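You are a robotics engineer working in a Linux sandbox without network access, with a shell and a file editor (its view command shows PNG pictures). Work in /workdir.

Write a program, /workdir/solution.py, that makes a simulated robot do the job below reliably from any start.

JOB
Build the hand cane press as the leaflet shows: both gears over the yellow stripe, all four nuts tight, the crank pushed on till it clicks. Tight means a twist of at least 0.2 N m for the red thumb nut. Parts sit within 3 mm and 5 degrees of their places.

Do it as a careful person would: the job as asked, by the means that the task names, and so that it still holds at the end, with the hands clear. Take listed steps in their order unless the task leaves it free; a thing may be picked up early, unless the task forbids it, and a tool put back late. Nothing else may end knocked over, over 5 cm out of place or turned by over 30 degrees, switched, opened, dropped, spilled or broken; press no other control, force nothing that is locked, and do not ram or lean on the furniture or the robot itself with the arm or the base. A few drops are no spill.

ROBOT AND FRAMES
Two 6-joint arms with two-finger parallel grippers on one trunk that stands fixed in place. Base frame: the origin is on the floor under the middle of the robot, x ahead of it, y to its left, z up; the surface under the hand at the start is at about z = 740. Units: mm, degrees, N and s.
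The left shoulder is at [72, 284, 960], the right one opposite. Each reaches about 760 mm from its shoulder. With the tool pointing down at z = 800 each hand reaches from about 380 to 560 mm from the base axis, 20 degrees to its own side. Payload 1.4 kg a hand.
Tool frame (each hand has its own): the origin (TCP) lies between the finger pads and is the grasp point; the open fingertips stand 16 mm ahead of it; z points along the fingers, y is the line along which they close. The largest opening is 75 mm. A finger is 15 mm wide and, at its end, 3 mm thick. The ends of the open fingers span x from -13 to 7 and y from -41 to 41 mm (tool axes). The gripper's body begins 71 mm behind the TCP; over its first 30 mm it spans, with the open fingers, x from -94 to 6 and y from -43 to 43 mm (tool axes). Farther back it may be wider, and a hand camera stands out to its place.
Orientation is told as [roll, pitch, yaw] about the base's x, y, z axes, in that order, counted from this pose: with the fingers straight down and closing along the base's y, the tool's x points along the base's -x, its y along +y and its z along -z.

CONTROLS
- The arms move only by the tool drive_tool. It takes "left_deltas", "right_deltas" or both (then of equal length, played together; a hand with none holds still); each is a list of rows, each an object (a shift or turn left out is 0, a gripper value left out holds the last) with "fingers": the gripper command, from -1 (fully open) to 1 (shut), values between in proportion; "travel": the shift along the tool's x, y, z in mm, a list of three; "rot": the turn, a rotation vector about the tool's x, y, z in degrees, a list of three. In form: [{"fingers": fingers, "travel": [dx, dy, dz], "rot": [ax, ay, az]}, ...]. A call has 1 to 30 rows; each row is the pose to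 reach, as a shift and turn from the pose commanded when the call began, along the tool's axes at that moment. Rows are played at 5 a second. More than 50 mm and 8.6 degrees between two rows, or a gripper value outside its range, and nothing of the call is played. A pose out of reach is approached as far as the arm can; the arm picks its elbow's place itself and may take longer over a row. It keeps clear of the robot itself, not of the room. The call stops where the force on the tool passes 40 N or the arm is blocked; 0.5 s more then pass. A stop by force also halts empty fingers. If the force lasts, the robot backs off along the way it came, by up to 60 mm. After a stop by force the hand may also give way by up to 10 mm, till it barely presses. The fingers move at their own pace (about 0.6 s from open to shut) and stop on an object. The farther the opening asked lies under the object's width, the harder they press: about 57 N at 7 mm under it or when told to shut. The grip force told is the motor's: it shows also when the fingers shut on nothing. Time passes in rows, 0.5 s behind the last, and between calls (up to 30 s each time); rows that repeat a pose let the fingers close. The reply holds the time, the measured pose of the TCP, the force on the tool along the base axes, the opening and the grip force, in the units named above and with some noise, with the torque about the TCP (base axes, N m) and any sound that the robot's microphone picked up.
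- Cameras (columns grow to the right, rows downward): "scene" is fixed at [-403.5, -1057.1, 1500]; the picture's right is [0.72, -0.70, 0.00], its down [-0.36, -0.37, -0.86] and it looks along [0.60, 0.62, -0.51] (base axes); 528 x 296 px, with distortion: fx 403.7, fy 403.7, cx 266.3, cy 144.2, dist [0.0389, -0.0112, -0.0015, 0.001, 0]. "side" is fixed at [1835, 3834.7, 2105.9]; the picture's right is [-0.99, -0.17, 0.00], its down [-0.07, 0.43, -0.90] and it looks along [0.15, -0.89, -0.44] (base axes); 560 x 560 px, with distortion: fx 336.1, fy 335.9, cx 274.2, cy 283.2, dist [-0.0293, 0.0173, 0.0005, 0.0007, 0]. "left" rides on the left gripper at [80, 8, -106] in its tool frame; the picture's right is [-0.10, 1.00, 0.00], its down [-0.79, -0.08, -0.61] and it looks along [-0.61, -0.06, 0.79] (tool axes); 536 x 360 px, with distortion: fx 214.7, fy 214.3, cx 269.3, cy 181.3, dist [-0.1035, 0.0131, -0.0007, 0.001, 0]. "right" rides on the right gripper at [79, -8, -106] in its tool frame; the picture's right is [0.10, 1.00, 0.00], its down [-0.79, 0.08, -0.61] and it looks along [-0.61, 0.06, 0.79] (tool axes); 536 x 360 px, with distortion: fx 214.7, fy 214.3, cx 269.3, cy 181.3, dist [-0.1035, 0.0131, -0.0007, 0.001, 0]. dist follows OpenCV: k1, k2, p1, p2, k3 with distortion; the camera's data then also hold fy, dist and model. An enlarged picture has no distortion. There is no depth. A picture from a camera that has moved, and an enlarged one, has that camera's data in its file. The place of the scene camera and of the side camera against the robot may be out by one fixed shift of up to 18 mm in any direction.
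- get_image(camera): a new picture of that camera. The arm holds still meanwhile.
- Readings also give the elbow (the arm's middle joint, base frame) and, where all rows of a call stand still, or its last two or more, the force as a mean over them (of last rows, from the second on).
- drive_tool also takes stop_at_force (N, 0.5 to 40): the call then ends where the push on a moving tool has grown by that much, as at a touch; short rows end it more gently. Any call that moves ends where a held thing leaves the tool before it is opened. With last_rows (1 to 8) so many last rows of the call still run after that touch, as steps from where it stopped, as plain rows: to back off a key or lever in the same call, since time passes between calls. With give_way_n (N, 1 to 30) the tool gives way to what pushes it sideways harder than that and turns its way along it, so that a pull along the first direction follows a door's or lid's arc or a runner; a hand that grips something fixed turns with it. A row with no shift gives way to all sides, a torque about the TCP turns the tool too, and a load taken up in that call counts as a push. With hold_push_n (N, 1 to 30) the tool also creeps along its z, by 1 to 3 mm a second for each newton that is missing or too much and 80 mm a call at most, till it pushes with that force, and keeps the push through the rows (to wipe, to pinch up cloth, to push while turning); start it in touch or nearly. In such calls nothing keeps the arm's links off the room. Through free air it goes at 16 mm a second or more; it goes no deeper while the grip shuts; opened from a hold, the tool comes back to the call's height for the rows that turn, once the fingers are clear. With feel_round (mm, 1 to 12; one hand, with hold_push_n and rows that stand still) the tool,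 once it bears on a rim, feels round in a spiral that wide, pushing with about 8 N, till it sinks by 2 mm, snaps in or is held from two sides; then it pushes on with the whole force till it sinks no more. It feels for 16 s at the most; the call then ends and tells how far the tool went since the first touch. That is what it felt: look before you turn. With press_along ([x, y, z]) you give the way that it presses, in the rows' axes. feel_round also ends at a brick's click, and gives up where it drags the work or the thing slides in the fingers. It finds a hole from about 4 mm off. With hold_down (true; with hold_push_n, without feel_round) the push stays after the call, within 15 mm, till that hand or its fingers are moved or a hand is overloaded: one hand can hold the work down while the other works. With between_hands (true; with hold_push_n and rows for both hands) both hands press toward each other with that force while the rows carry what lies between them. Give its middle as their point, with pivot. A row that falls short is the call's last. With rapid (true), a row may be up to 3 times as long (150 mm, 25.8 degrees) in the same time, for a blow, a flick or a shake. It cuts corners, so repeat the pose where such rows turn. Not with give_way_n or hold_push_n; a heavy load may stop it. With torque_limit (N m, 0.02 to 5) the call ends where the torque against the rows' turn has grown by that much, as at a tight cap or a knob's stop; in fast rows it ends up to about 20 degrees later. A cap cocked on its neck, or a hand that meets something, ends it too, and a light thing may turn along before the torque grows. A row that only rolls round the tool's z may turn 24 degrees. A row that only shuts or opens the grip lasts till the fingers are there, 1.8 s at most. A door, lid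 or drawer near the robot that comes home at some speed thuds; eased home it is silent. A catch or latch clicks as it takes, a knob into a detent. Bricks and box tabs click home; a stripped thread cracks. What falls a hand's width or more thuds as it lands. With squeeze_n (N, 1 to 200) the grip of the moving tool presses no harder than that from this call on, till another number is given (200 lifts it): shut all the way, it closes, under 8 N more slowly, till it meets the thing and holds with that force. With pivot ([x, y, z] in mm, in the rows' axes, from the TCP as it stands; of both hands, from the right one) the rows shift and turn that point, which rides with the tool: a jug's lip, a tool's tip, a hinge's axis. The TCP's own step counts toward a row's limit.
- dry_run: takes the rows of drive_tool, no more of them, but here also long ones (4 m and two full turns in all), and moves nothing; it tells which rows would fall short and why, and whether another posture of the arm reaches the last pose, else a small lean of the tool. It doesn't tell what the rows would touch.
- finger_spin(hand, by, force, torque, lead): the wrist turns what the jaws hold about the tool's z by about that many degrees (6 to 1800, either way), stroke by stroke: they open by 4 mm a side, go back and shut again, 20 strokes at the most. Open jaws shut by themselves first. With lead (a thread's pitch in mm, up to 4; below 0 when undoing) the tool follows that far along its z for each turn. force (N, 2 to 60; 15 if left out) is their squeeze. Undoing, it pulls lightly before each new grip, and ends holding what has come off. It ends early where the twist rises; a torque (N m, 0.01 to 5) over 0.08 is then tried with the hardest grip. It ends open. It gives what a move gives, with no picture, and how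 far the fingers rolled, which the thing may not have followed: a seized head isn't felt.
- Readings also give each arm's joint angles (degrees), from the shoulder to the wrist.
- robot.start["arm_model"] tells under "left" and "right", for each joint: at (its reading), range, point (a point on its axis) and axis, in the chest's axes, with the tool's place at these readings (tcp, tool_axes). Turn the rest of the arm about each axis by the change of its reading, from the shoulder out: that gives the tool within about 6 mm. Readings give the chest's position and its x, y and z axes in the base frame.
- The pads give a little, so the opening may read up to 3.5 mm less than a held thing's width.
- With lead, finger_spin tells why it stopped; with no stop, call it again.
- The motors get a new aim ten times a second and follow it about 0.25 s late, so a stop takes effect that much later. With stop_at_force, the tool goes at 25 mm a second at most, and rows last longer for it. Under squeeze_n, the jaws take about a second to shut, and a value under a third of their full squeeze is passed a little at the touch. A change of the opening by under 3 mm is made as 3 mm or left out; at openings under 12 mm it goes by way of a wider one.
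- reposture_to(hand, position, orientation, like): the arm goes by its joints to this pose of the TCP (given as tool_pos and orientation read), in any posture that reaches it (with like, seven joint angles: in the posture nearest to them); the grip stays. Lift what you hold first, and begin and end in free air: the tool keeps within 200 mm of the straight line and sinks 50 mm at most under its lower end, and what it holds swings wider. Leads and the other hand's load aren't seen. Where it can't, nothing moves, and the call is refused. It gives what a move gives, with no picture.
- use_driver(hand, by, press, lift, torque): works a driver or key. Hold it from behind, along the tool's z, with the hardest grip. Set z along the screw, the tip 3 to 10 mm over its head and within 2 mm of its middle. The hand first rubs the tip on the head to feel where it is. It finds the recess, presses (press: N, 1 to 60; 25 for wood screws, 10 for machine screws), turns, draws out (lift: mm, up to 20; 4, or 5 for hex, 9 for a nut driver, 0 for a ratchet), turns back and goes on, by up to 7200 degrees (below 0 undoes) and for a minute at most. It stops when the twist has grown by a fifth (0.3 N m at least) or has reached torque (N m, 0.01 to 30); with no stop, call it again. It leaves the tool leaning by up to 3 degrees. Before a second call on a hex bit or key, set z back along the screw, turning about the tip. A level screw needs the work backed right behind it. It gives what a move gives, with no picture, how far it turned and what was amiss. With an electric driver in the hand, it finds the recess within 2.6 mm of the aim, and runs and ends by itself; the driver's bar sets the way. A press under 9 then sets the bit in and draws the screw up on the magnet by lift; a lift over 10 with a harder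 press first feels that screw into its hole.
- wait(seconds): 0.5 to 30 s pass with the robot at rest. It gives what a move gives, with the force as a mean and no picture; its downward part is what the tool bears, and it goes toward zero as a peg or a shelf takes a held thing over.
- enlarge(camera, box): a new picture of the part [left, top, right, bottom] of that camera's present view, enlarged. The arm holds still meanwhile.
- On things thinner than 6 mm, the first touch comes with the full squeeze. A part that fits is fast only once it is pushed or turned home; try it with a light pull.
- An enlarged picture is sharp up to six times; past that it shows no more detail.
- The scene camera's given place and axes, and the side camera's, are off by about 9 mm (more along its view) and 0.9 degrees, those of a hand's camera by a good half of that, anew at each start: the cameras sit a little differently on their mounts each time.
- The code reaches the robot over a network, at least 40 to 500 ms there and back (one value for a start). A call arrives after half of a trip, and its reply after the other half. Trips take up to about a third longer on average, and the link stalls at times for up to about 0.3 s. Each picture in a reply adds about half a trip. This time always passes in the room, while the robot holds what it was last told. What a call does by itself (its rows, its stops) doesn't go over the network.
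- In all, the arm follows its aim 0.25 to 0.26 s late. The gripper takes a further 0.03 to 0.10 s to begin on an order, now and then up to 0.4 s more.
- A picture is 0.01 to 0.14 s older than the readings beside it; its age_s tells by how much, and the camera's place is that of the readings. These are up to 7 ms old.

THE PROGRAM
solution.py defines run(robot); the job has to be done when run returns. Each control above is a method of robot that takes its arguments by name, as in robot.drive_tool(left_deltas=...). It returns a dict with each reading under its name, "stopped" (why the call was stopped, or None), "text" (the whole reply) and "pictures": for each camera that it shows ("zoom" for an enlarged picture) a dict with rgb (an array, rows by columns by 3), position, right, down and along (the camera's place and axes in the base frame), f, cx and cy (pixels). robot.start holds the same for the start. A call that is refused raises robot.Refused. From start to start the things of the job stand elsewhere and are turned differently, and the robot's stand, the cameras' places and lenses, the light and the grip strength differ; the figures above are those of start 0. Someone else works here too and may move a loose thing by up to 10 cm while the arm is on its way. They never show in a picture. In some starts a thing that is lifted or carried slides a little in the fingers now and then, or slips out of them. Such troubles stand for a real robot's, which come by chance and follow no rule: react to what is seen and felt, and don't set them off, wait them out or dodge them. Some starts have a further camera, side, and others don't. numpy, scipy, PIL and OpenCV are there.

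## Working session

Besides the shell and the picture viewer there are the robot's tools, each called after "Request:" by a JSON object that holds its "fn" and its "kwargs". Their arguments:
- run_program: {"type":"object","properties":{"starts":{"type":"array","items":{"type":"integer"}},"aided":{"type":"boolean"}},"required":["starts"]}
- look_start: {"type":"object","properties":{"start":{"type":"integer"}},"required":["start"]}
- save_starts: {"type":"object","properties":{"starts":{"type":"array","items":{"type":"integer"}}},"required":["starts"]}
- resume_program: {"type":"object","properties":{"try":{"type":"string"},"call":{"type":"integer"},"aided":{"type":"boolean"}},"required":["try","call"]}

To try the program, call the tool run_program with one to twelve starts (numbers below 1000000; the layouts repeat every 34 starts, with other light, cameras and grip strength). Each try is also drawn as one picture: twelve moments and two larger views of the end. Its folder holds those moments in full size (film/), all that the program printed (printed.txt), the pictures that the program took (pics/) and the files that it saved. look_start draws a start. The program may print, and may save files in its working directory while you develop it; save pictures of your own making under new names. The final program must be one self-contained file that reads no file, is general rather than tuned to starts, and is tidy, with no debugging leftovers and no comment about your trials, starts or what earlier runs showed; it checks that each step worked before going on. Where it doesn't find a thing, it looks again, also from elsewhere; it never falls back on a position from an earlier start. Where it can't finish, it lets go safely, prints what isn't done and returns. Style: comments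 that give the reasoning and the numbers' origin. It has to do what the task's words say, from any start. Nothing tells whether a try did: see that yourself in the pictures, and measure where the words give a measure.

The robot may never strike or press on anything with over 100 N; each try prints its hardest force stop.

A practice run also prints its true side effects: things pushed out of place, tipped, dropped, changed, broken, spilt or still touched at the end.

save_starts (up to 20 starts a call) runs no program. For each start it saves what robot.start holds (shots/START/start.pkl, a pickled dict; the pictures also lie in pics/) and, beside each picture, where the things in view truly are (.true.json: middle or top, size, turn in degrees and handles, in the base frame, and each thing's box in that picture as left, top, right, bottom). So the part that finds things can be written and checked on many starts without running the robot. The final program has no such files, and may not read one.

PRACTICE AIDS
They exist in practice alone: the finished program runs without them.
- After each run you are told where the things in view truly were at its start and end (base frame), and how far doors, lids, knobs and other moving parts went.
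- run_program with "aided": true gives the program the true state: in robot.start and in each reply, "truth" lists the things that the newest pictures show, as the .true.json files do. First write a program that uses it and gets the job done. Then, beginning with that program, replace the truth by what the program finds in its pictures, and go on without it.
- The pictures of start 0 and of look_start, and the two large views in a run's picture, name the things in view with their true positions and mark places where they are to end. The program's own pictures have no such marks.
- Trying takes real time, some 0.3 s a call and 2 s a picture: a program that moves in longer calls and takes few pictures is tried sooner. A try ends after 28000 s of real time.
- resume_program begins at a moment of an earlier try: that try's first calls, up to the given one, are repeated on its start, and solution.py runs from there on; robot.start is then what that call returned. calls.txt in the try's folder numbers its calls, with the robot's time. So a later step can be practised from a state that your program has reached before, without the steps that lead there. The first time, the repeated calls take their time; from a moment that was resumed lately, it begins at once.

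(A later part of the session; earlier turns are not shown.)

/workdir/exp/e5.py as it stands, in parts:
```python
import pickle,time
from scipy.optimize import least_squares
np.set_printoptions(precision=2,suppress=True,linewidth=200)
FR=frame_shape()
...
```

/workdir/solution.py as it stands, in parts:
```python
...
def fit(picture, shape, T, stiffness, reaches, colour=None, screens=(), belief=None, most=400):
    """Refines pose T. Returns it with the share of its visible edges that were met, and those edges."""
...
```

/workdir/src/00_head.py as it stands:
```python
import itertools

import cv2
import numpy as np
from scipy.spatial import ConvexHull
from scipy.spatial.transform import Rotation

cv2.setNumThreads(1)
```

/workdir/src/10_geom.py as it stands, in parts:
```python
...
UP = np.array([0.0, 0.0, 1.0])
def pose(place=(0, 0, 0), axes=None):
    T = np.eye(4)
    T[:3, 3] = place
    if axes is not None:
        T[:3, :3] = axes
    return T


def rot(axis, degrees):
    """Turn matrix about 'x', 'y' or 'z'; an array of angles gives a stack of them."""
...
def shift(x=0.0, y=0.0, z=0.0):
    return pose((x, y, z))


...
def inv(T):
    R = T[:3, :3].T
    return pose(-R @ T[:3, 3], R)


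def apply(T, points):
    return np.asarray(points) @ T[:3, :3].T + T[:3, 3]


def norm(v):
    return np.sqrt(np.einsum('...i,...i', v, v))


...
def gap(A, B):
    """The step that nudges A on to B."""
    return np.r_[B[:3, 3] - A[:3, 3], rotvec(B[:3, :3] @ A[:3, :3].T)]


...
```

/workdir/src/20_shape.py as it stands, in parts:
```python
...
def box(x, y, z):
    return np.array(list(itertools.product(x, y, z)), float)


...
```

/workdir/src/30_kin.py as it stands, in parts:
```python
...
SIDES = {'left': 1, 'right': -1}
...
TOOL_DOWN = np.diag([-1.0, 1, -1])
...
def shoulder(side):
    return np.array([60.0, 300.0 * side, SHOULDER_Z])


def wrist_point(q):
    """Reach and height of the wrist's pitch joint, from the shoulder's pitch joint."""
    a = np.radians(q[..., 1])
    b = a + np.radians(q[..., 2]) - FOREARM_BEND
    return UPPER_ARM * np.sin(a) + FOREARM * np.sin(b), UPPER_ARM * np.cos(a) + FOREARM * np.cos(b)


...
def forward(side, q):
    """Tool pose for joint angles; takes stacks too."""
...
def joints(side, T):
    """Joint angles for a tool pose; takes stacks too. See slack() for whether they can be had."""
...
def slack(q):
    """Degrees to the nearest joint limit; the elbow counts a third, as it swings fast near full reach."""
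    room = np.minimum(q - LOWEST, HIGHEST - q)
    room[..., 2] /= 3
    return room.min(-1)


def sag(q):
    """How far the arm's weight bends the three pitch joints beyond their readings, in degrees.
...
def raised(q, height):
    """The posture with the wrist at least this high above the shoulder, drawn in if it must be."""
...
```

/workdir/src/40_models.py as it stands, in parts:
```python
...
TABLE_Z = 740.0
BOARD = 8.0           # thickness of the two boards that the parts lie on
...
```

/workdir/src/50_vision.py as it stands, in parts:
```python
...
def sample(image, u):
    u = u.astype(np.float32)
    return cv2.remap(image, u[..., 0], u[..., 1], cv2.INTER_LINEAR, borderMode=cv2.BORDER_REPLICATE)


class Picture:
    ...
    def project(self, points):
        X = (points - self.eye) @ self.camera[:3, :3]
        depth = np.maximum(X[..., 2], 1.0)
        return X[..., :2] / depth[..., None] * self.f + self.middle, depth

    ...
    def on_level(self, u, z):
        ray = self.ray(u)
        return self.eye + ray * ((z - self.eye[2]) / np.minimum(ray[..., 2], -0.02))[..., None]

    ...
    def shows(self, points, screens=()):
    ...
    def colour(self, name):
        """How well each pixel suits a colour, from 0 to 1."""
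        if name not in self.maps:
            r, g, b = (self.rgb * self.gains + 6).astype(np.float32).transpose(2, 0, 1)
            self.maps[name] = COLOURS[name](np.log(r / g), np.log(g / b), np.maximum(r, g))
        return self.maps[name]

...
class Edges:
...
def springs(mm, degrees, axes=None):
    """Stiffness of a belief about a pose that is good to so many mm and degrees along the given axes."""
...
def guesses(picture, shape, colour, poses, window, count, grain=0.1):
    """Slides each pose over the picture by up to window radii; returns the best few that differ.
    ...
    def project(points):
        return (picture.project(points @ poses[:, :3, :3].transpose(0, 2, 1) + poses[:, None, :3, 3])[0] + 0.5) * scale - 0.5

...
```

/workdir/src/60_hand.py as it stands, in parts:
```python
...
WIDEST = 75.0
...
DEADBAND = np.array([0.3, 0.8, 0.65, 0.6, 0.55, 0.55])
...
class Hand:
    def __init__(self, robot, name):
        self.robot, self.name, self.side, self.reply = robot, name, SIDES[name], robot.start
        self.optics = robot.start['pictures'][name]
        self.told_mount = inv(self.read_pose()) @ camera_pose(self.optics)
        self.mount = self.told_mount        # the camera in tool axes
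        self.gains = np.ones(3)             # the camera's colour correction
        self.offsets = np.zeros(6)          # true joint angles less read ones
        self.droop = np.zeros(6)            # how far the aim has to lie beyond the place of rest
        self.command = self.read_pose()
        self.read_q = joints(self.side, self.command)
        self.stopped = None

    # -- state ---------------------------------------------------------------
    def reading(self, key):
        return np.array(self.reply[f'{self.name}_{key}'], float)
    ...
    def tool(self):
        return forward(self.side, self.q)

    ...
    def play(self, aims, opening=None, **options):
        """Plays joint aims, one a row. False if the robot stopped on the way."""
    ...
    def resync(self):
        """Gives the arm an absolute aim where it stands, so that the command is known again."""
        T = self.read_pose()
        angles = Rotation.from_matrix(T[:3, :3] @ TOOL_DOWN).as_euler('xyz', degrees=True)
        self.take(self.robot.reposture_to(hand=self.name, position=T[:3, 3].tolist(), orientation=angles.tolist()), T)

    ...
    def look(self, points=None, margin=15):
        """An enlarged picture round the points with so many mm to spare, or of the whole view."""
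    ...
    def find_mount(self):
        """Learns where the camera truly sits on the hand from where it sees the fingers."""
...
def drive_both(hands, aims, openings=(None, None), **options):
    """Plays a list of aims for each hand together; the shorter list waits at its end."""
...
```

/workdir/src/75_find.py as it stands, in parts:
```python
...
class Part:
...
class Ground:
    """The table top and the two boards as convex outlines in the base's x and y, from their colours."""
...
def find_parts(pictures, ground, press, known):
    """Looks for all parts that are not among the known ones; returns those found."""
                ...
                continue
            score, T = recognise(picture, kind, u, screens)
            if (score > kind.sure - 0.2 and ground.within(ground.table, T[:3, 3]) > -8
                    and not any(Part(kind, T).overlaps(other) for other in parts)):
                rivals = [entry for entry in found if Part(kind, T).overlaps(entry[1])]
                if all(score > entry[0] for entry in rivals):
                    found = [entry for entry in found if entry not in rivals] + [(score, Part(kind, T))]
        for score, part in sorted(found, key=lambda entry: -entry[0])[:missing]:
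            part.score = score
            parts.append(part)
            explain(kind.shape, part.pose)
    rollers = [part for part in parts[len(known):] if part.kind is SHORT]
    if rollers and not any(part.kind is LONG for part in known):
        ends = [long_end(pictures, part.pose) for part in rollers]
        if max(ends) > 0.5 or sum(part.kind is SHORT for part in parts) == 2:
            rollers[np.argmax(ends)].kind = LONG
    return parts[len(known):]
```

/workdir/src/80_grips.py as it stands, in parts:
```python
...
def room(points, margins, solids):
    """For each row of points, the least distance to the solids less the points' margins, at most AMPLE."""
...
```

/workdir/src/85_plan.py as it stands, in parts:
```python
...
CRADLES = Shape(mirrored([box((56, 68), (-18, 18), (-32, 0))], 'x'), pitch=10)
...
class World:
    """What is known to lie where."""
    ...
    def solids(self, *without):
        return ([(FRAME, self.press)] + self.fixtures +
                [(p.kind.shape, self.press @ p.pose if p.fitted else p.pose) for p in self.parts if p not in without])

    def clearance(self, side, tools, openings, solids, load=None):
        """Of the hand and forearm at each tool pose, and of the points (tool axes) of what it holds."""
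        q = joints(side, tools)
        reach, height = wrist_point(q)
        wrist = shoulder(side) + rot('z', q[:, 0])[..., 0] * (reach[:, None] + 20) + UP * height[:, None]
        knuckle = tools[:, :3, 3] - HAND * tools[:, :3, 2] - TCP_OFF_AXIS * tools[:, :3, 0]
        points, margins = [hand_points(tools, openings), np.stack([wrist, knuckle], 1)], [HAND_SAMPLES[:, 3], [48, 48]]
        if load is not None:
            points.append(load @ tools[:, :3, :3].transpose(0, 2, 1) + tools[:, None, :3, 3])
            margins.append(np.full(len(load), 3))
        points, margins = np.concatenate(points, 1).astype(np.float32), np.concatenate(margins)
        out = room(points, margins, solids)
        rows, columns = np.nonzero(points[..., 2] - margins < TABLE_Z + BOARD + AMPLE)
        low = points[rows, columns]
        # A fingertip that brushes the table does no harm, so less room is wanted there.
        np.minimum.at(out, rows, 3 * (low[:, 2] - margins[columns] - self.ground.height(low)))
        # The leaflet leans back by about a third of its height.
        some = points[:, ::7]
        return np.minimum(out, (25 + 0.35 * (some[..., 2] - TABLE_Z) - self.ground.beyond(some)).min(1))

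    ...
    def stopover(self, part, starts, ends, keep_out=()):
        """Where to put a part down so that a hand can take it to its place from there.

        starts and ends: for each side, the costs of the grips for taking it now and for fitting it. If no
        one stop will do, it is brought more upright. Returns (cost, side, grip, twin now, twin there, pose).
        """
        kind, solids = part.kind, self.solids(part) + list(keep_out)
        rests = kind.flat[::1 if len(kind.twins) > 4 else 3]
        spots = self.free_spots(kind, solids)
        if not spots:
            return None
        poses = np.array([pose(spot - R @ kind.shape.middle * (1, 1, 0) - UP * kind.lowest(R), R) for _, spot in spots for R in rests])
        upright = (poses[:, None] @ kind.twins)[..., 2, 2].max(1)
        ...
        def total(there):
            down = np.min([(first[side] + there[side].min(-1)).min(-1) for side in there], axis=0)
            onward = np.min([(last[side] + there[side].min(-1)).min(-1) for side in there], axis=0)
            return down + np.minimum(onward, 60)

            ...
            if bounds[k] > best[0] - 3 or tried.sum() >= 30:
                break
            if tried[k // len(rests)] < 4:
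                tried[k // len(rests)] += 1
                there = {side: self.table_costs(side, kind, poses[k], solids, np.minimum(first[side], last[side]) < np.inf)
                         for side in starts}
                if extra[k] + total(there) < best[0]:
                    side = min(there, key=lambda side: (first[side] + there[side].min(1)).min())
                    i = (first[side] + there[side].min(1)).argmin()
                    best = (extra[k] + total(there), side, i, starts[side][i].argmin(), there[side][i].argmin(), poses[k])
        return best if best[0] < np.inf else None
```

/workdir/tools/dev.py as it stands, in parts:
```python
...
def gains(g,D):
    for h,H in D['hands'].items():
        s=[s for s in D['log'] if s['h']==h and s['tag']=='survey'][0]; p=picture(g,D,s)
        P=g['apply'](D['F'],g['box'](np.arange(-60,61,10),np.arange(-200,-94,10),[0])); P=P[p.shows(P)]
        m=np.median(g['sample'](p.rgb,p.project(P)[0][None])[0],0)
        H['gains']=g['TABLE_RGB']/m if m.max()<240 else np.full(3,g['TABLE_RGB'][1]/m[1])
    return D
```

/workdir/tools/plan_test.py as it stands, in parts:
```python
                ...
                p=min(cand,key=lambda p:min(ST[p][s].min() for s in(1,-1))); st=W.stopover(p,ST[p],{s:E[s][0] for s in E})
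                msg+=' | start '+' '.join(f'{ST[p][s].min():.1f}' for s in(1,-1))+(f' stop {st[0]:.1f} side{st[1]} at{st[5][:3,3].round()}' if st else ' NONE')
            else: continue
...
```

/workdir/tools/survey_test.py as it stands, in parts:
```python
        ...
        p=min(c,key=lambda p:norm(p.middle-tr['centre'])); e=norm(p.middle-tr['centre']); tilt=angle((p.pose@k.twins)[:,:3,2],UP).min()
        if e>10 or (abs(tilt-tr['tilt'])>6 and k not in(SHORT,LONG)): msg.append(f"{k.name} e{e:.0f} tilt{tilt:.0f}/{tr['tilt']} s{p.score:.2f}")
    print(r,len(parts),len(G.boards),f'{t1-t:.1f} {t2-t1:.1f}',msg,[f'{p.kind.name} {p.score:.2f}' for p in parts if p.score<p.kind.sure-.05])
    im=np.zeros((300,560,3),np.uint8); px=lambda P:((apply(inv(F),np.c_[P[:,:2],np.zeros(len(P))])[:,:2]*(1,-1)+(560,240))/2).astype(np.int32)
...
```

View /workdir/view/a.png

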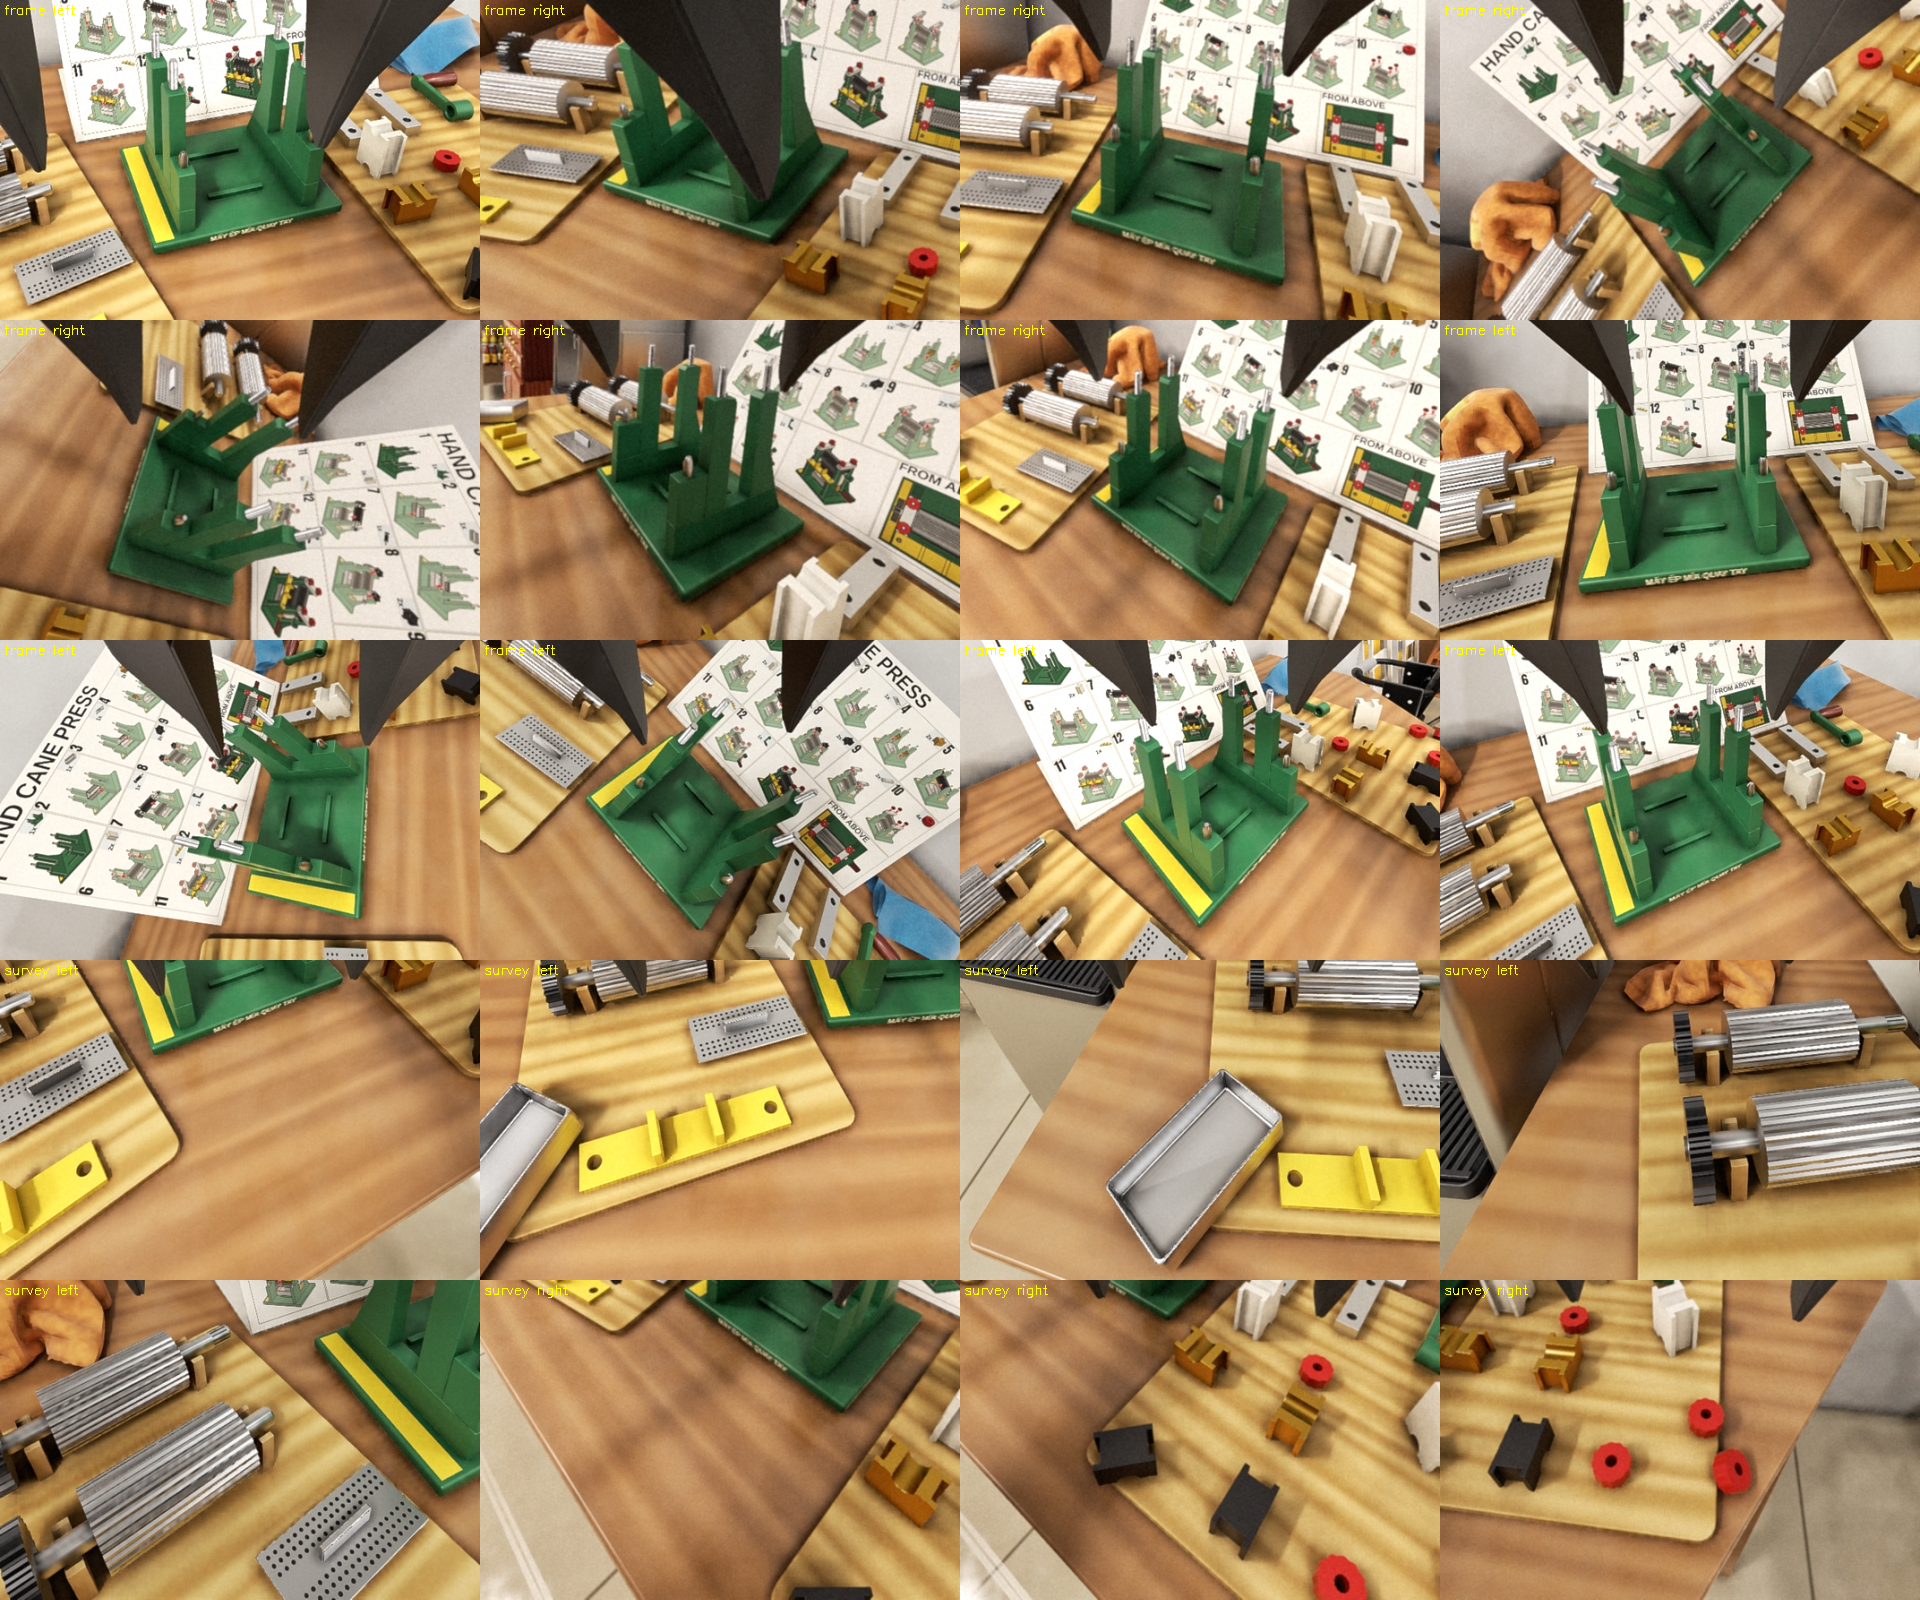

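```bash
cd /workdir; python3 - <<'E'
import re
p='src/85_plan.py'; s=open(p).read()
s=s.replace('''    def clearance(self, side, tools, openings, solids, load=None):
        """Of the hand and forearm at each tool pose, and of the points (tool axes) of what it holds."""''','''    def clearance(self, side, tools, openings, solids, load=None, spare=0.0):
        """Of the hand and forearm at each tool pose, and of the points (tool axes) of what it holds.

        It is reckoned up to AMPLE + spare.
        """''')
s=s.replace('''        out = room(points, margins, solids)
        rows, columns = np.nonzero(points[..., 2] - margins < TABLE_Z + BOARD + AMPLE)''','''        out = room(points, margins + spare, solids) + spare
        rows, columns = np.nonzero(points[..., 2] - margins < TABLE_Z + BOARD + AMPLE + spare)''')
s=s.replace('''        one stop will do, it is brought more upright. Returns (cost, side, grip, twin now, twin there, pose).''','''        one stop will do, it is brought more upright. Returns (cost, side, pose, that side's grip costs there).''')
s=s.replace('''                    i = (first[side] + there[side].min(1)).argmin()
                    best = (extra[k] + total(there), side, i, starts[side][i].argmin(), there[side][i].argmin(), poses[k])''','''                    best = (extra[k] + total(there), side, poses[k], there[side])''')
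open(p,'w').write(s)
p='src/00_head.py'; s=open(p).read()
s=s.replace("from scipy.spatial import ConvexHull","from scipy.optimize import least_squares\nfrom scipy.spatial import ConvexHull")
open(p,'w').write(s)
p='src/75_find.py'; s=open(p).read()
s=s.replace("            part.score = score\n","")
open(p,'w').write(s)
p='tools/survey_test.py'; s=open(p).read()
s=s.replace(" s{p.score:.2f}","").replace(",[f'{p.kind.name} {p.score:.2f}' for p in parts if p.score<p.kind.sure-.05]","")
open(p,'w').write(s)
p='tools/plan_test.py'; s=open(p).read()
s=s.replace("st[5][:3,3]","st[2][:3,3]")
open(p,'w').write(s)
p='src/60_hand.py'; s=open(p).read()
s=s.replace("""        self.stopped = None

    # -- state""","""        self.stopped = None
        self.part, self.held = None, None   # what it carries, and that part's pose in tool axes

    # -- state""")
open(p,'w').write(s)
E
cat > src/90_bench.py <<'E'
# ----------------------------------------------------------------------------
# Getting about, and getting to know the bench
# ----------------------------------------------------------------------------
class Unfinished(Exception):
    """A step could not be done."""


def folded(side, yaw):
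    """A posture with the hand drawn in, high above the table; yaw counts outward."""
    return np.array([yaw * side, -8, 92, 78, 0, 0.0])


def seek_frame(picture, point):
    """The best (pose, score) for the press frame, turned any way, along the line of sight to a point."""
    poses = np.array([pose(picture.eye + k * (point - picture.eye) - 50 * UP, rot('z', a))
                      for a in range(-180, 180, 6) for k in np.geomspace(0.75, 1.33, 9)])
    fits = [fit(picture, FRAME, T, springs(30, 6), (24, 16, 10, 6), 'green', most=200)
            for T in guesses(picture, FRAME, 'green', poses, 0.5, 10, 0.04)]
    T = max(fits, key=lambda found: found[1])[0]
    return max([fit(picture, FRAME, T @ twin, springs(30, 6), (10, 6, 4), 'green')[:2] for twin in HALF_TURN],
               key=lambda found: found[1])


class Bench:
    """Both hands, and what they have seen."""
    FRAME_MET = 0.55      # share of the frame's edges that a true fit meets

    def __init__(self, robot):
        self.robot, self.hands = robot, {side: Hand(robot, name) for name, side in SIDES.items()}
        self.world = None
        self.stands, self.sightings = [], []      # where the frame has stood; (hand, readings, stand, frame in the camera)

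    # -- getting about -------------------------------------------------------
    def travel(self, hand, q, opening=None):
        """To posture q, over the lowest arch that is clear; the other hand gets out of the way first."""
        other = self.hands[-hand.side]
        if np.abs(other.q - folded(other.side, 20)).max() > 6:
            self.arch(other, folded(other.side, 20))
        return self.arch(hand, q, opening)

    def arch(self, hand, q, opening=None):
        start, world, best = hand.q, self.world, (-np.inf, None)
        level = max(wrist_point(start)[1], wrist_point(q)[1])
        load = None if hand.part is None else apply(hand.held, hand.part.kind.shape.skin[::4])
        for height in [-np.inf, level] + [h for h in (130, 180, 230, 280, 330, 380) if h > level + 20]:
            corners = [start, raised(start, height), raised((start + q) / 2, height), raised(q, height), q]
            path = np.vstack([np.linspace(a, b, int(np.abs(b - a).max() / 2.5) + 2)[1:] for a, b in zip(corners, corners[1:])])
            tools = forward(hand.side, path)
            if world is None or world.ground is None:
                spare = min(height - 200, 0)      # with the wrist this high the hand clears the press
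            else:
                # The arm trails its aim and cuts corners, so away from the ends it needs more room.
                way = np.cumsum(norm(np.diff(np.vstack([hand.tool[:3, 3], tools[:, :3, 3]]), axis=0)))
                wanted = np.minimum(0.25 * np.minimum(way, way[-1] - way) - 3, 22)
                spare = (world.clearance(hand.side, tools, max(hand.opening, opening or 0), world.solids(hand.part), load, 16)
                         - wanted).min()
            if spare > best[0] + 1:
                best = (spare, corners[1:])
            if spare >= 0:
                break
        corners = [c for c, last in zip(best[1], [start] + best[1]) if np.abs(c - last).max() > 0.1] or [q]
        return hand.play(corners[:-1] + [q + DEADBAND * np.sign(q - ([start] + corners)[-2])], opening)

    def viewpoint(self, hand, point, distance, heading, dip, roll=0, off=16):
        """The posture nearest to looking at a point from so far along this heading and dip, or None.

        The point then shows off degrees from the tool's z, where the fingers don't hide it.
        """
        a, e, d = [v.ravel() for v in np.meshgrid(np.arange(-100, 101, 10), np.arange(15, 86, 5),
                                                  distance * np.array([0.8, 1, 1.2, 1.45, 1.75]))]
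        aim = rot('z', a) @ rot('y', e)
        tools = np.tile(np.eye(4), (len(a), 1, 1))
        tools[:, :3, :3] = aim @ rot('x', roll) @ rot('y', off - 90) @ TOOL_DOWN
        tools[:, :3, 3] = point - d[:, None] * aim[..., 0] - tools[:, :3, :3] @ hand.mount[:3, 3]
        q = joints(hand.side, tools)
        ends = np.array([(0, 45, 16), (0, -45, 16), *box((0, -94), (-65, 65), [-58]), (95, 0, -106), (-44, 0, -200)])
        ends = ends @ tools[:, :3, :3].transpose(0, 2, 1) + tools[:, None, :3, 3]
        local, bench = apply(inv(self.world.press), ends), apply(inv(self.stands[0]), ends)
        over_press = (np.abs(local[..., 0]) < 170) & (np.abs(local[..., 1]) < 150)
        # High over the loose parts and higher over the press; short of the leaflet, the trunk and the other arm.
        free = ((ends[..., 2] > TABLE_Z + np.where(over_press, 235, 140)) & (bench[..., 1] < 40) & (ends[..., 0] > 170)).all(1)
        free &= (slack(q) > 8) & (tools[:, 1, 3] * hand.side > -120)
        cost = np.where(free, ((a - heading) / 25) ** 2 + ((e - dip) / 10) ** 2 + (np.log(d / distance) / 0.15) ** 2, np.inf)
        return q[cost.argmin()] if free.any() else None

    # -- the frame as a gauge for the arms -------------------------------------
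    def sight_frame(self, hand, picture, T, score):
        """Notes a sighting; then fits the arms' joint offsets and the frame's stands to all sightings."""
        if score < self.FRAME_MET:
            return False
        if not self.stands:
            self.stands.append(T)
        self.sightings.append((hand.side, hand.read_q, len(self.stands) - 1, inv(picture.camera) @ T))

        def unpack(p):
            return {1: p[:6], -1: p[6:12]}, [pose((x, y, TABLE_Z), rot('z', a)) for x, y, a in p[12:].reshape(-1, 3)]

        def misfit(p):
            offsets, stands = unpack(p)
            # A sighting is good to about 1.5 mm and 0.3 degrees; the offsets are some 2 degrees.
            return np.concatenate([gap(stands[k], forward(side, q + offsets[side] + sag(q)) @ self.hands[side].mount @ C)
                                   / np.repeat((1.5, 0.3), 3) for side, q, k, C in self.sightings] + [p[:12] / 2])

        start = np.concatenate([self.hands[1].offsets, self.hands[-1].offsets] +
                               [(*S[:2, 3], np.degrees(np.arctan2(S[1, 0], S[0, 0]))) for S in self.stands])
        offsets, self.stands = unpack(least_squares(misfit, start, loss='soft_l1', f_scale=2).x)
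        for side, offset in offsets.items():
            self.hands[side].offsets = offset
        self.world = self.world or World(None, None)
        self.world.press = self.stands[-1]
        return True

    def view_frame(self, hand, turned, dip, roll):
        """Sights the frame from the front, turned by so many degrees toward the hand's own side."""
        press = self.world.press
        middle, front = apply(press, 70 * UP), np.degrees(np.arctan2(press[1, 1], press[0, 1]))
        q = self.viewpoint(hand, middle, 300, front - turned * hand.side, dip, roll, 22)
        if q is None or not self.travel(hand, q, WIDEST):
            return False
        picture = hand.look(apply(press, FRAME.probes), 25)
        T = guesses(picture, FRAME, 'green', press[None], 0.4, 1, 0.04)[0]
        T, score, _ = fit(picture, FRAME, T, springs(30, 6), (24, 16, 10, 6, 4), 'green')
        return self.sight_frame(hand, picture, T, score) or self.sight_frame(hand, picture, *seek_frame(picture, middle))

    def get_bearings(self):
        hands = list(self.hands.values())
        for hand in hands:
            hand.resync()
        drive_both(hands, [[folded(hand.side, -15)] for hand in hands], (WIDEST, WIDEST))
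        for hand in hands:
            hand.find_mount()
        for yaw, hand in itertools.product((-15, -40, 10), hands):
            if self.stands:
                break
            self.travel(hand, folded(hand.side, yaw))
            picture = hand.look()
            stats, middles = cv2.connectedComponentsWithStats((picture.colour('green') > 0.5).astype(np.uint8))[2:]
            points = picture.on_level(middles[1:], TABLE_Z + 50)
            areas = stats[1:, 4] * (norm(points[:, :2]) < 950) * (points[:, 0] > 150)      # within the arms' reach
            for k in np.argsort(-areas)[:2]:
                if areas[k] > 100 and not self.stands:
                    close = hand.look(points[k], 160)
                    self.sight_frame(hand, close, *seek_frame(close, points[k]))
        if not self.stands:
            raise Unfinished('the press frame was not found')
        for hand in hands[::-1]:
            # Views that differ in every joint, so that each offset shows.
            seen = [self.view_frame(hand, *view) for view in ((0, 30, 0), (20, 50, 60), (35, 55, -60), (70, 35, 0), (20, 65, 0))]
            if not any(seen):
                raise Unfinished(f'the {hand.name} camera could not make out the press frame')

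    # -- the loose parts -------------------------------------------------------
    def overview(self, hand, point, turned=0, distance=310, margin=160):
        """A picture of the table round a point, or None if the hand can't get a view of it."""
        toward = point - shoulder(hand.side)
        q = self.viewpoint(hand, point, distance, np.degrees(np.arctan2(toward[1], toward[0])) + turned, 65, 0, 14)
        return hand.look(point, margin) if q is not None and self.travel(hand, q, WIDEST) else None

    def balance(self, hand, picture):
        """Sets a camera's gains by the table top in front of the frame."""
        points = apply(self.stands[0], box(range(-60, 61, 10), range(-200, -94, 10), [0]))
        points = points[picture.shows(points)]
        if len(points) > 20:
            shade = np.median(sample(picture.rgb, picture.project(points)[0][None])[0], axis=0)
            # A saturated channel tells nothing; green is the last to get there but blue.
            hand.gains[:] = TABLE_RGB / shade if shade.max() < 240 else TABLE_RGB[1] / shade[1]

    def tour(self, turned=0, distance=310):
        pictures = []
        for side, hand in self.hands.items():
            for x, y in ((50, -170), (200, -160), (360, -160), (360, 10), (200, 10)):
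                picture = self.overview(hand, apply(self.stands[0], (-side * x, y, BOARD)), turned * side, distance)
                if picture is not None:
                    pictures.append(picture)
                    if x < 100 and len(self.stands) == 1:
                        self.balance(hand, picture)
        return pictures

    def note_parts(self, pictures):
        """Adds to the world the missing parts that the pictures show."""
        world = self.world
        known = [Part(p.kind, world.press @ p.pose if p.fitted else p.pose) for p in world.parts]
        found = find_parts(pictures, world.ground, world.press, known)
        for part in found:
            if part.kind in (SHORT, LONG):
                world.fixtures.append((CRADLES, part.pose))
            else:
                part.pose = shift(z=-world.hovering(part.kind, part.pose)) @ part.pose
        world.parts += found
        return found

    def survey(self):
        pictures = self.tour()
        self.world.ground = Ground(pictures, self.stands[0])
        self.note_parts(pictures)
        if len(self.world.parts) < sum(kind.count for kind in KINDS):
            self.note_parts(self.tour(25, 260))


E
python3 - <<'E'
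p='/workdir/src/85_plan.py'; s=open(p).read()
s=s.replace('''    def clearance(self''','''    def hovering(self, kind, T):
        """How far a part at pose T would be above the table or board."""
        corners = apply(T, kind.shape.corners)
        return (corners[:, 2] - self.ground.height(corners)).min()

    def clearance(self''')
open(p,'w').write(s)
E
sed -n 1,30p runs/014_start2/calls.txt; cat runs/014_start2/printed.txt | head
```

```text
1 0.8 s reposture_to
2 1.8 s reposture_to
3 3.8 s drive_tool
4 4.0 s enlarge
5 4.3 s enlarge
6 4.7 s enlarge
7 5.0 s enlarge
8 5.6 s enlarge
9 6.0 s enlarge
10 6.3 s enlarge
11 6.6 s enlarge
12 8.5 s drive_tool
13 11.4 s drive_tool
14 11.6 s enlarge
15 14.5 s drive_tool
16 14.7 s enlarge
17 19.8 s drive_tool
18 19.9 s enlarge
19 22.9 s drive_tool
20 23.1 s enlarge
21 25.6 s drive_tool
22 25.8 s enlarge
23 28.9 s drive_tool
24 32.3 s drive_tool
25 32.5 s enlarge
26 35.8 s drive_tool
27 36.0 s enlarge
28 40.6 s drive_tool
29 40.8 s enlarge
30 44.5 s drive_tool
```

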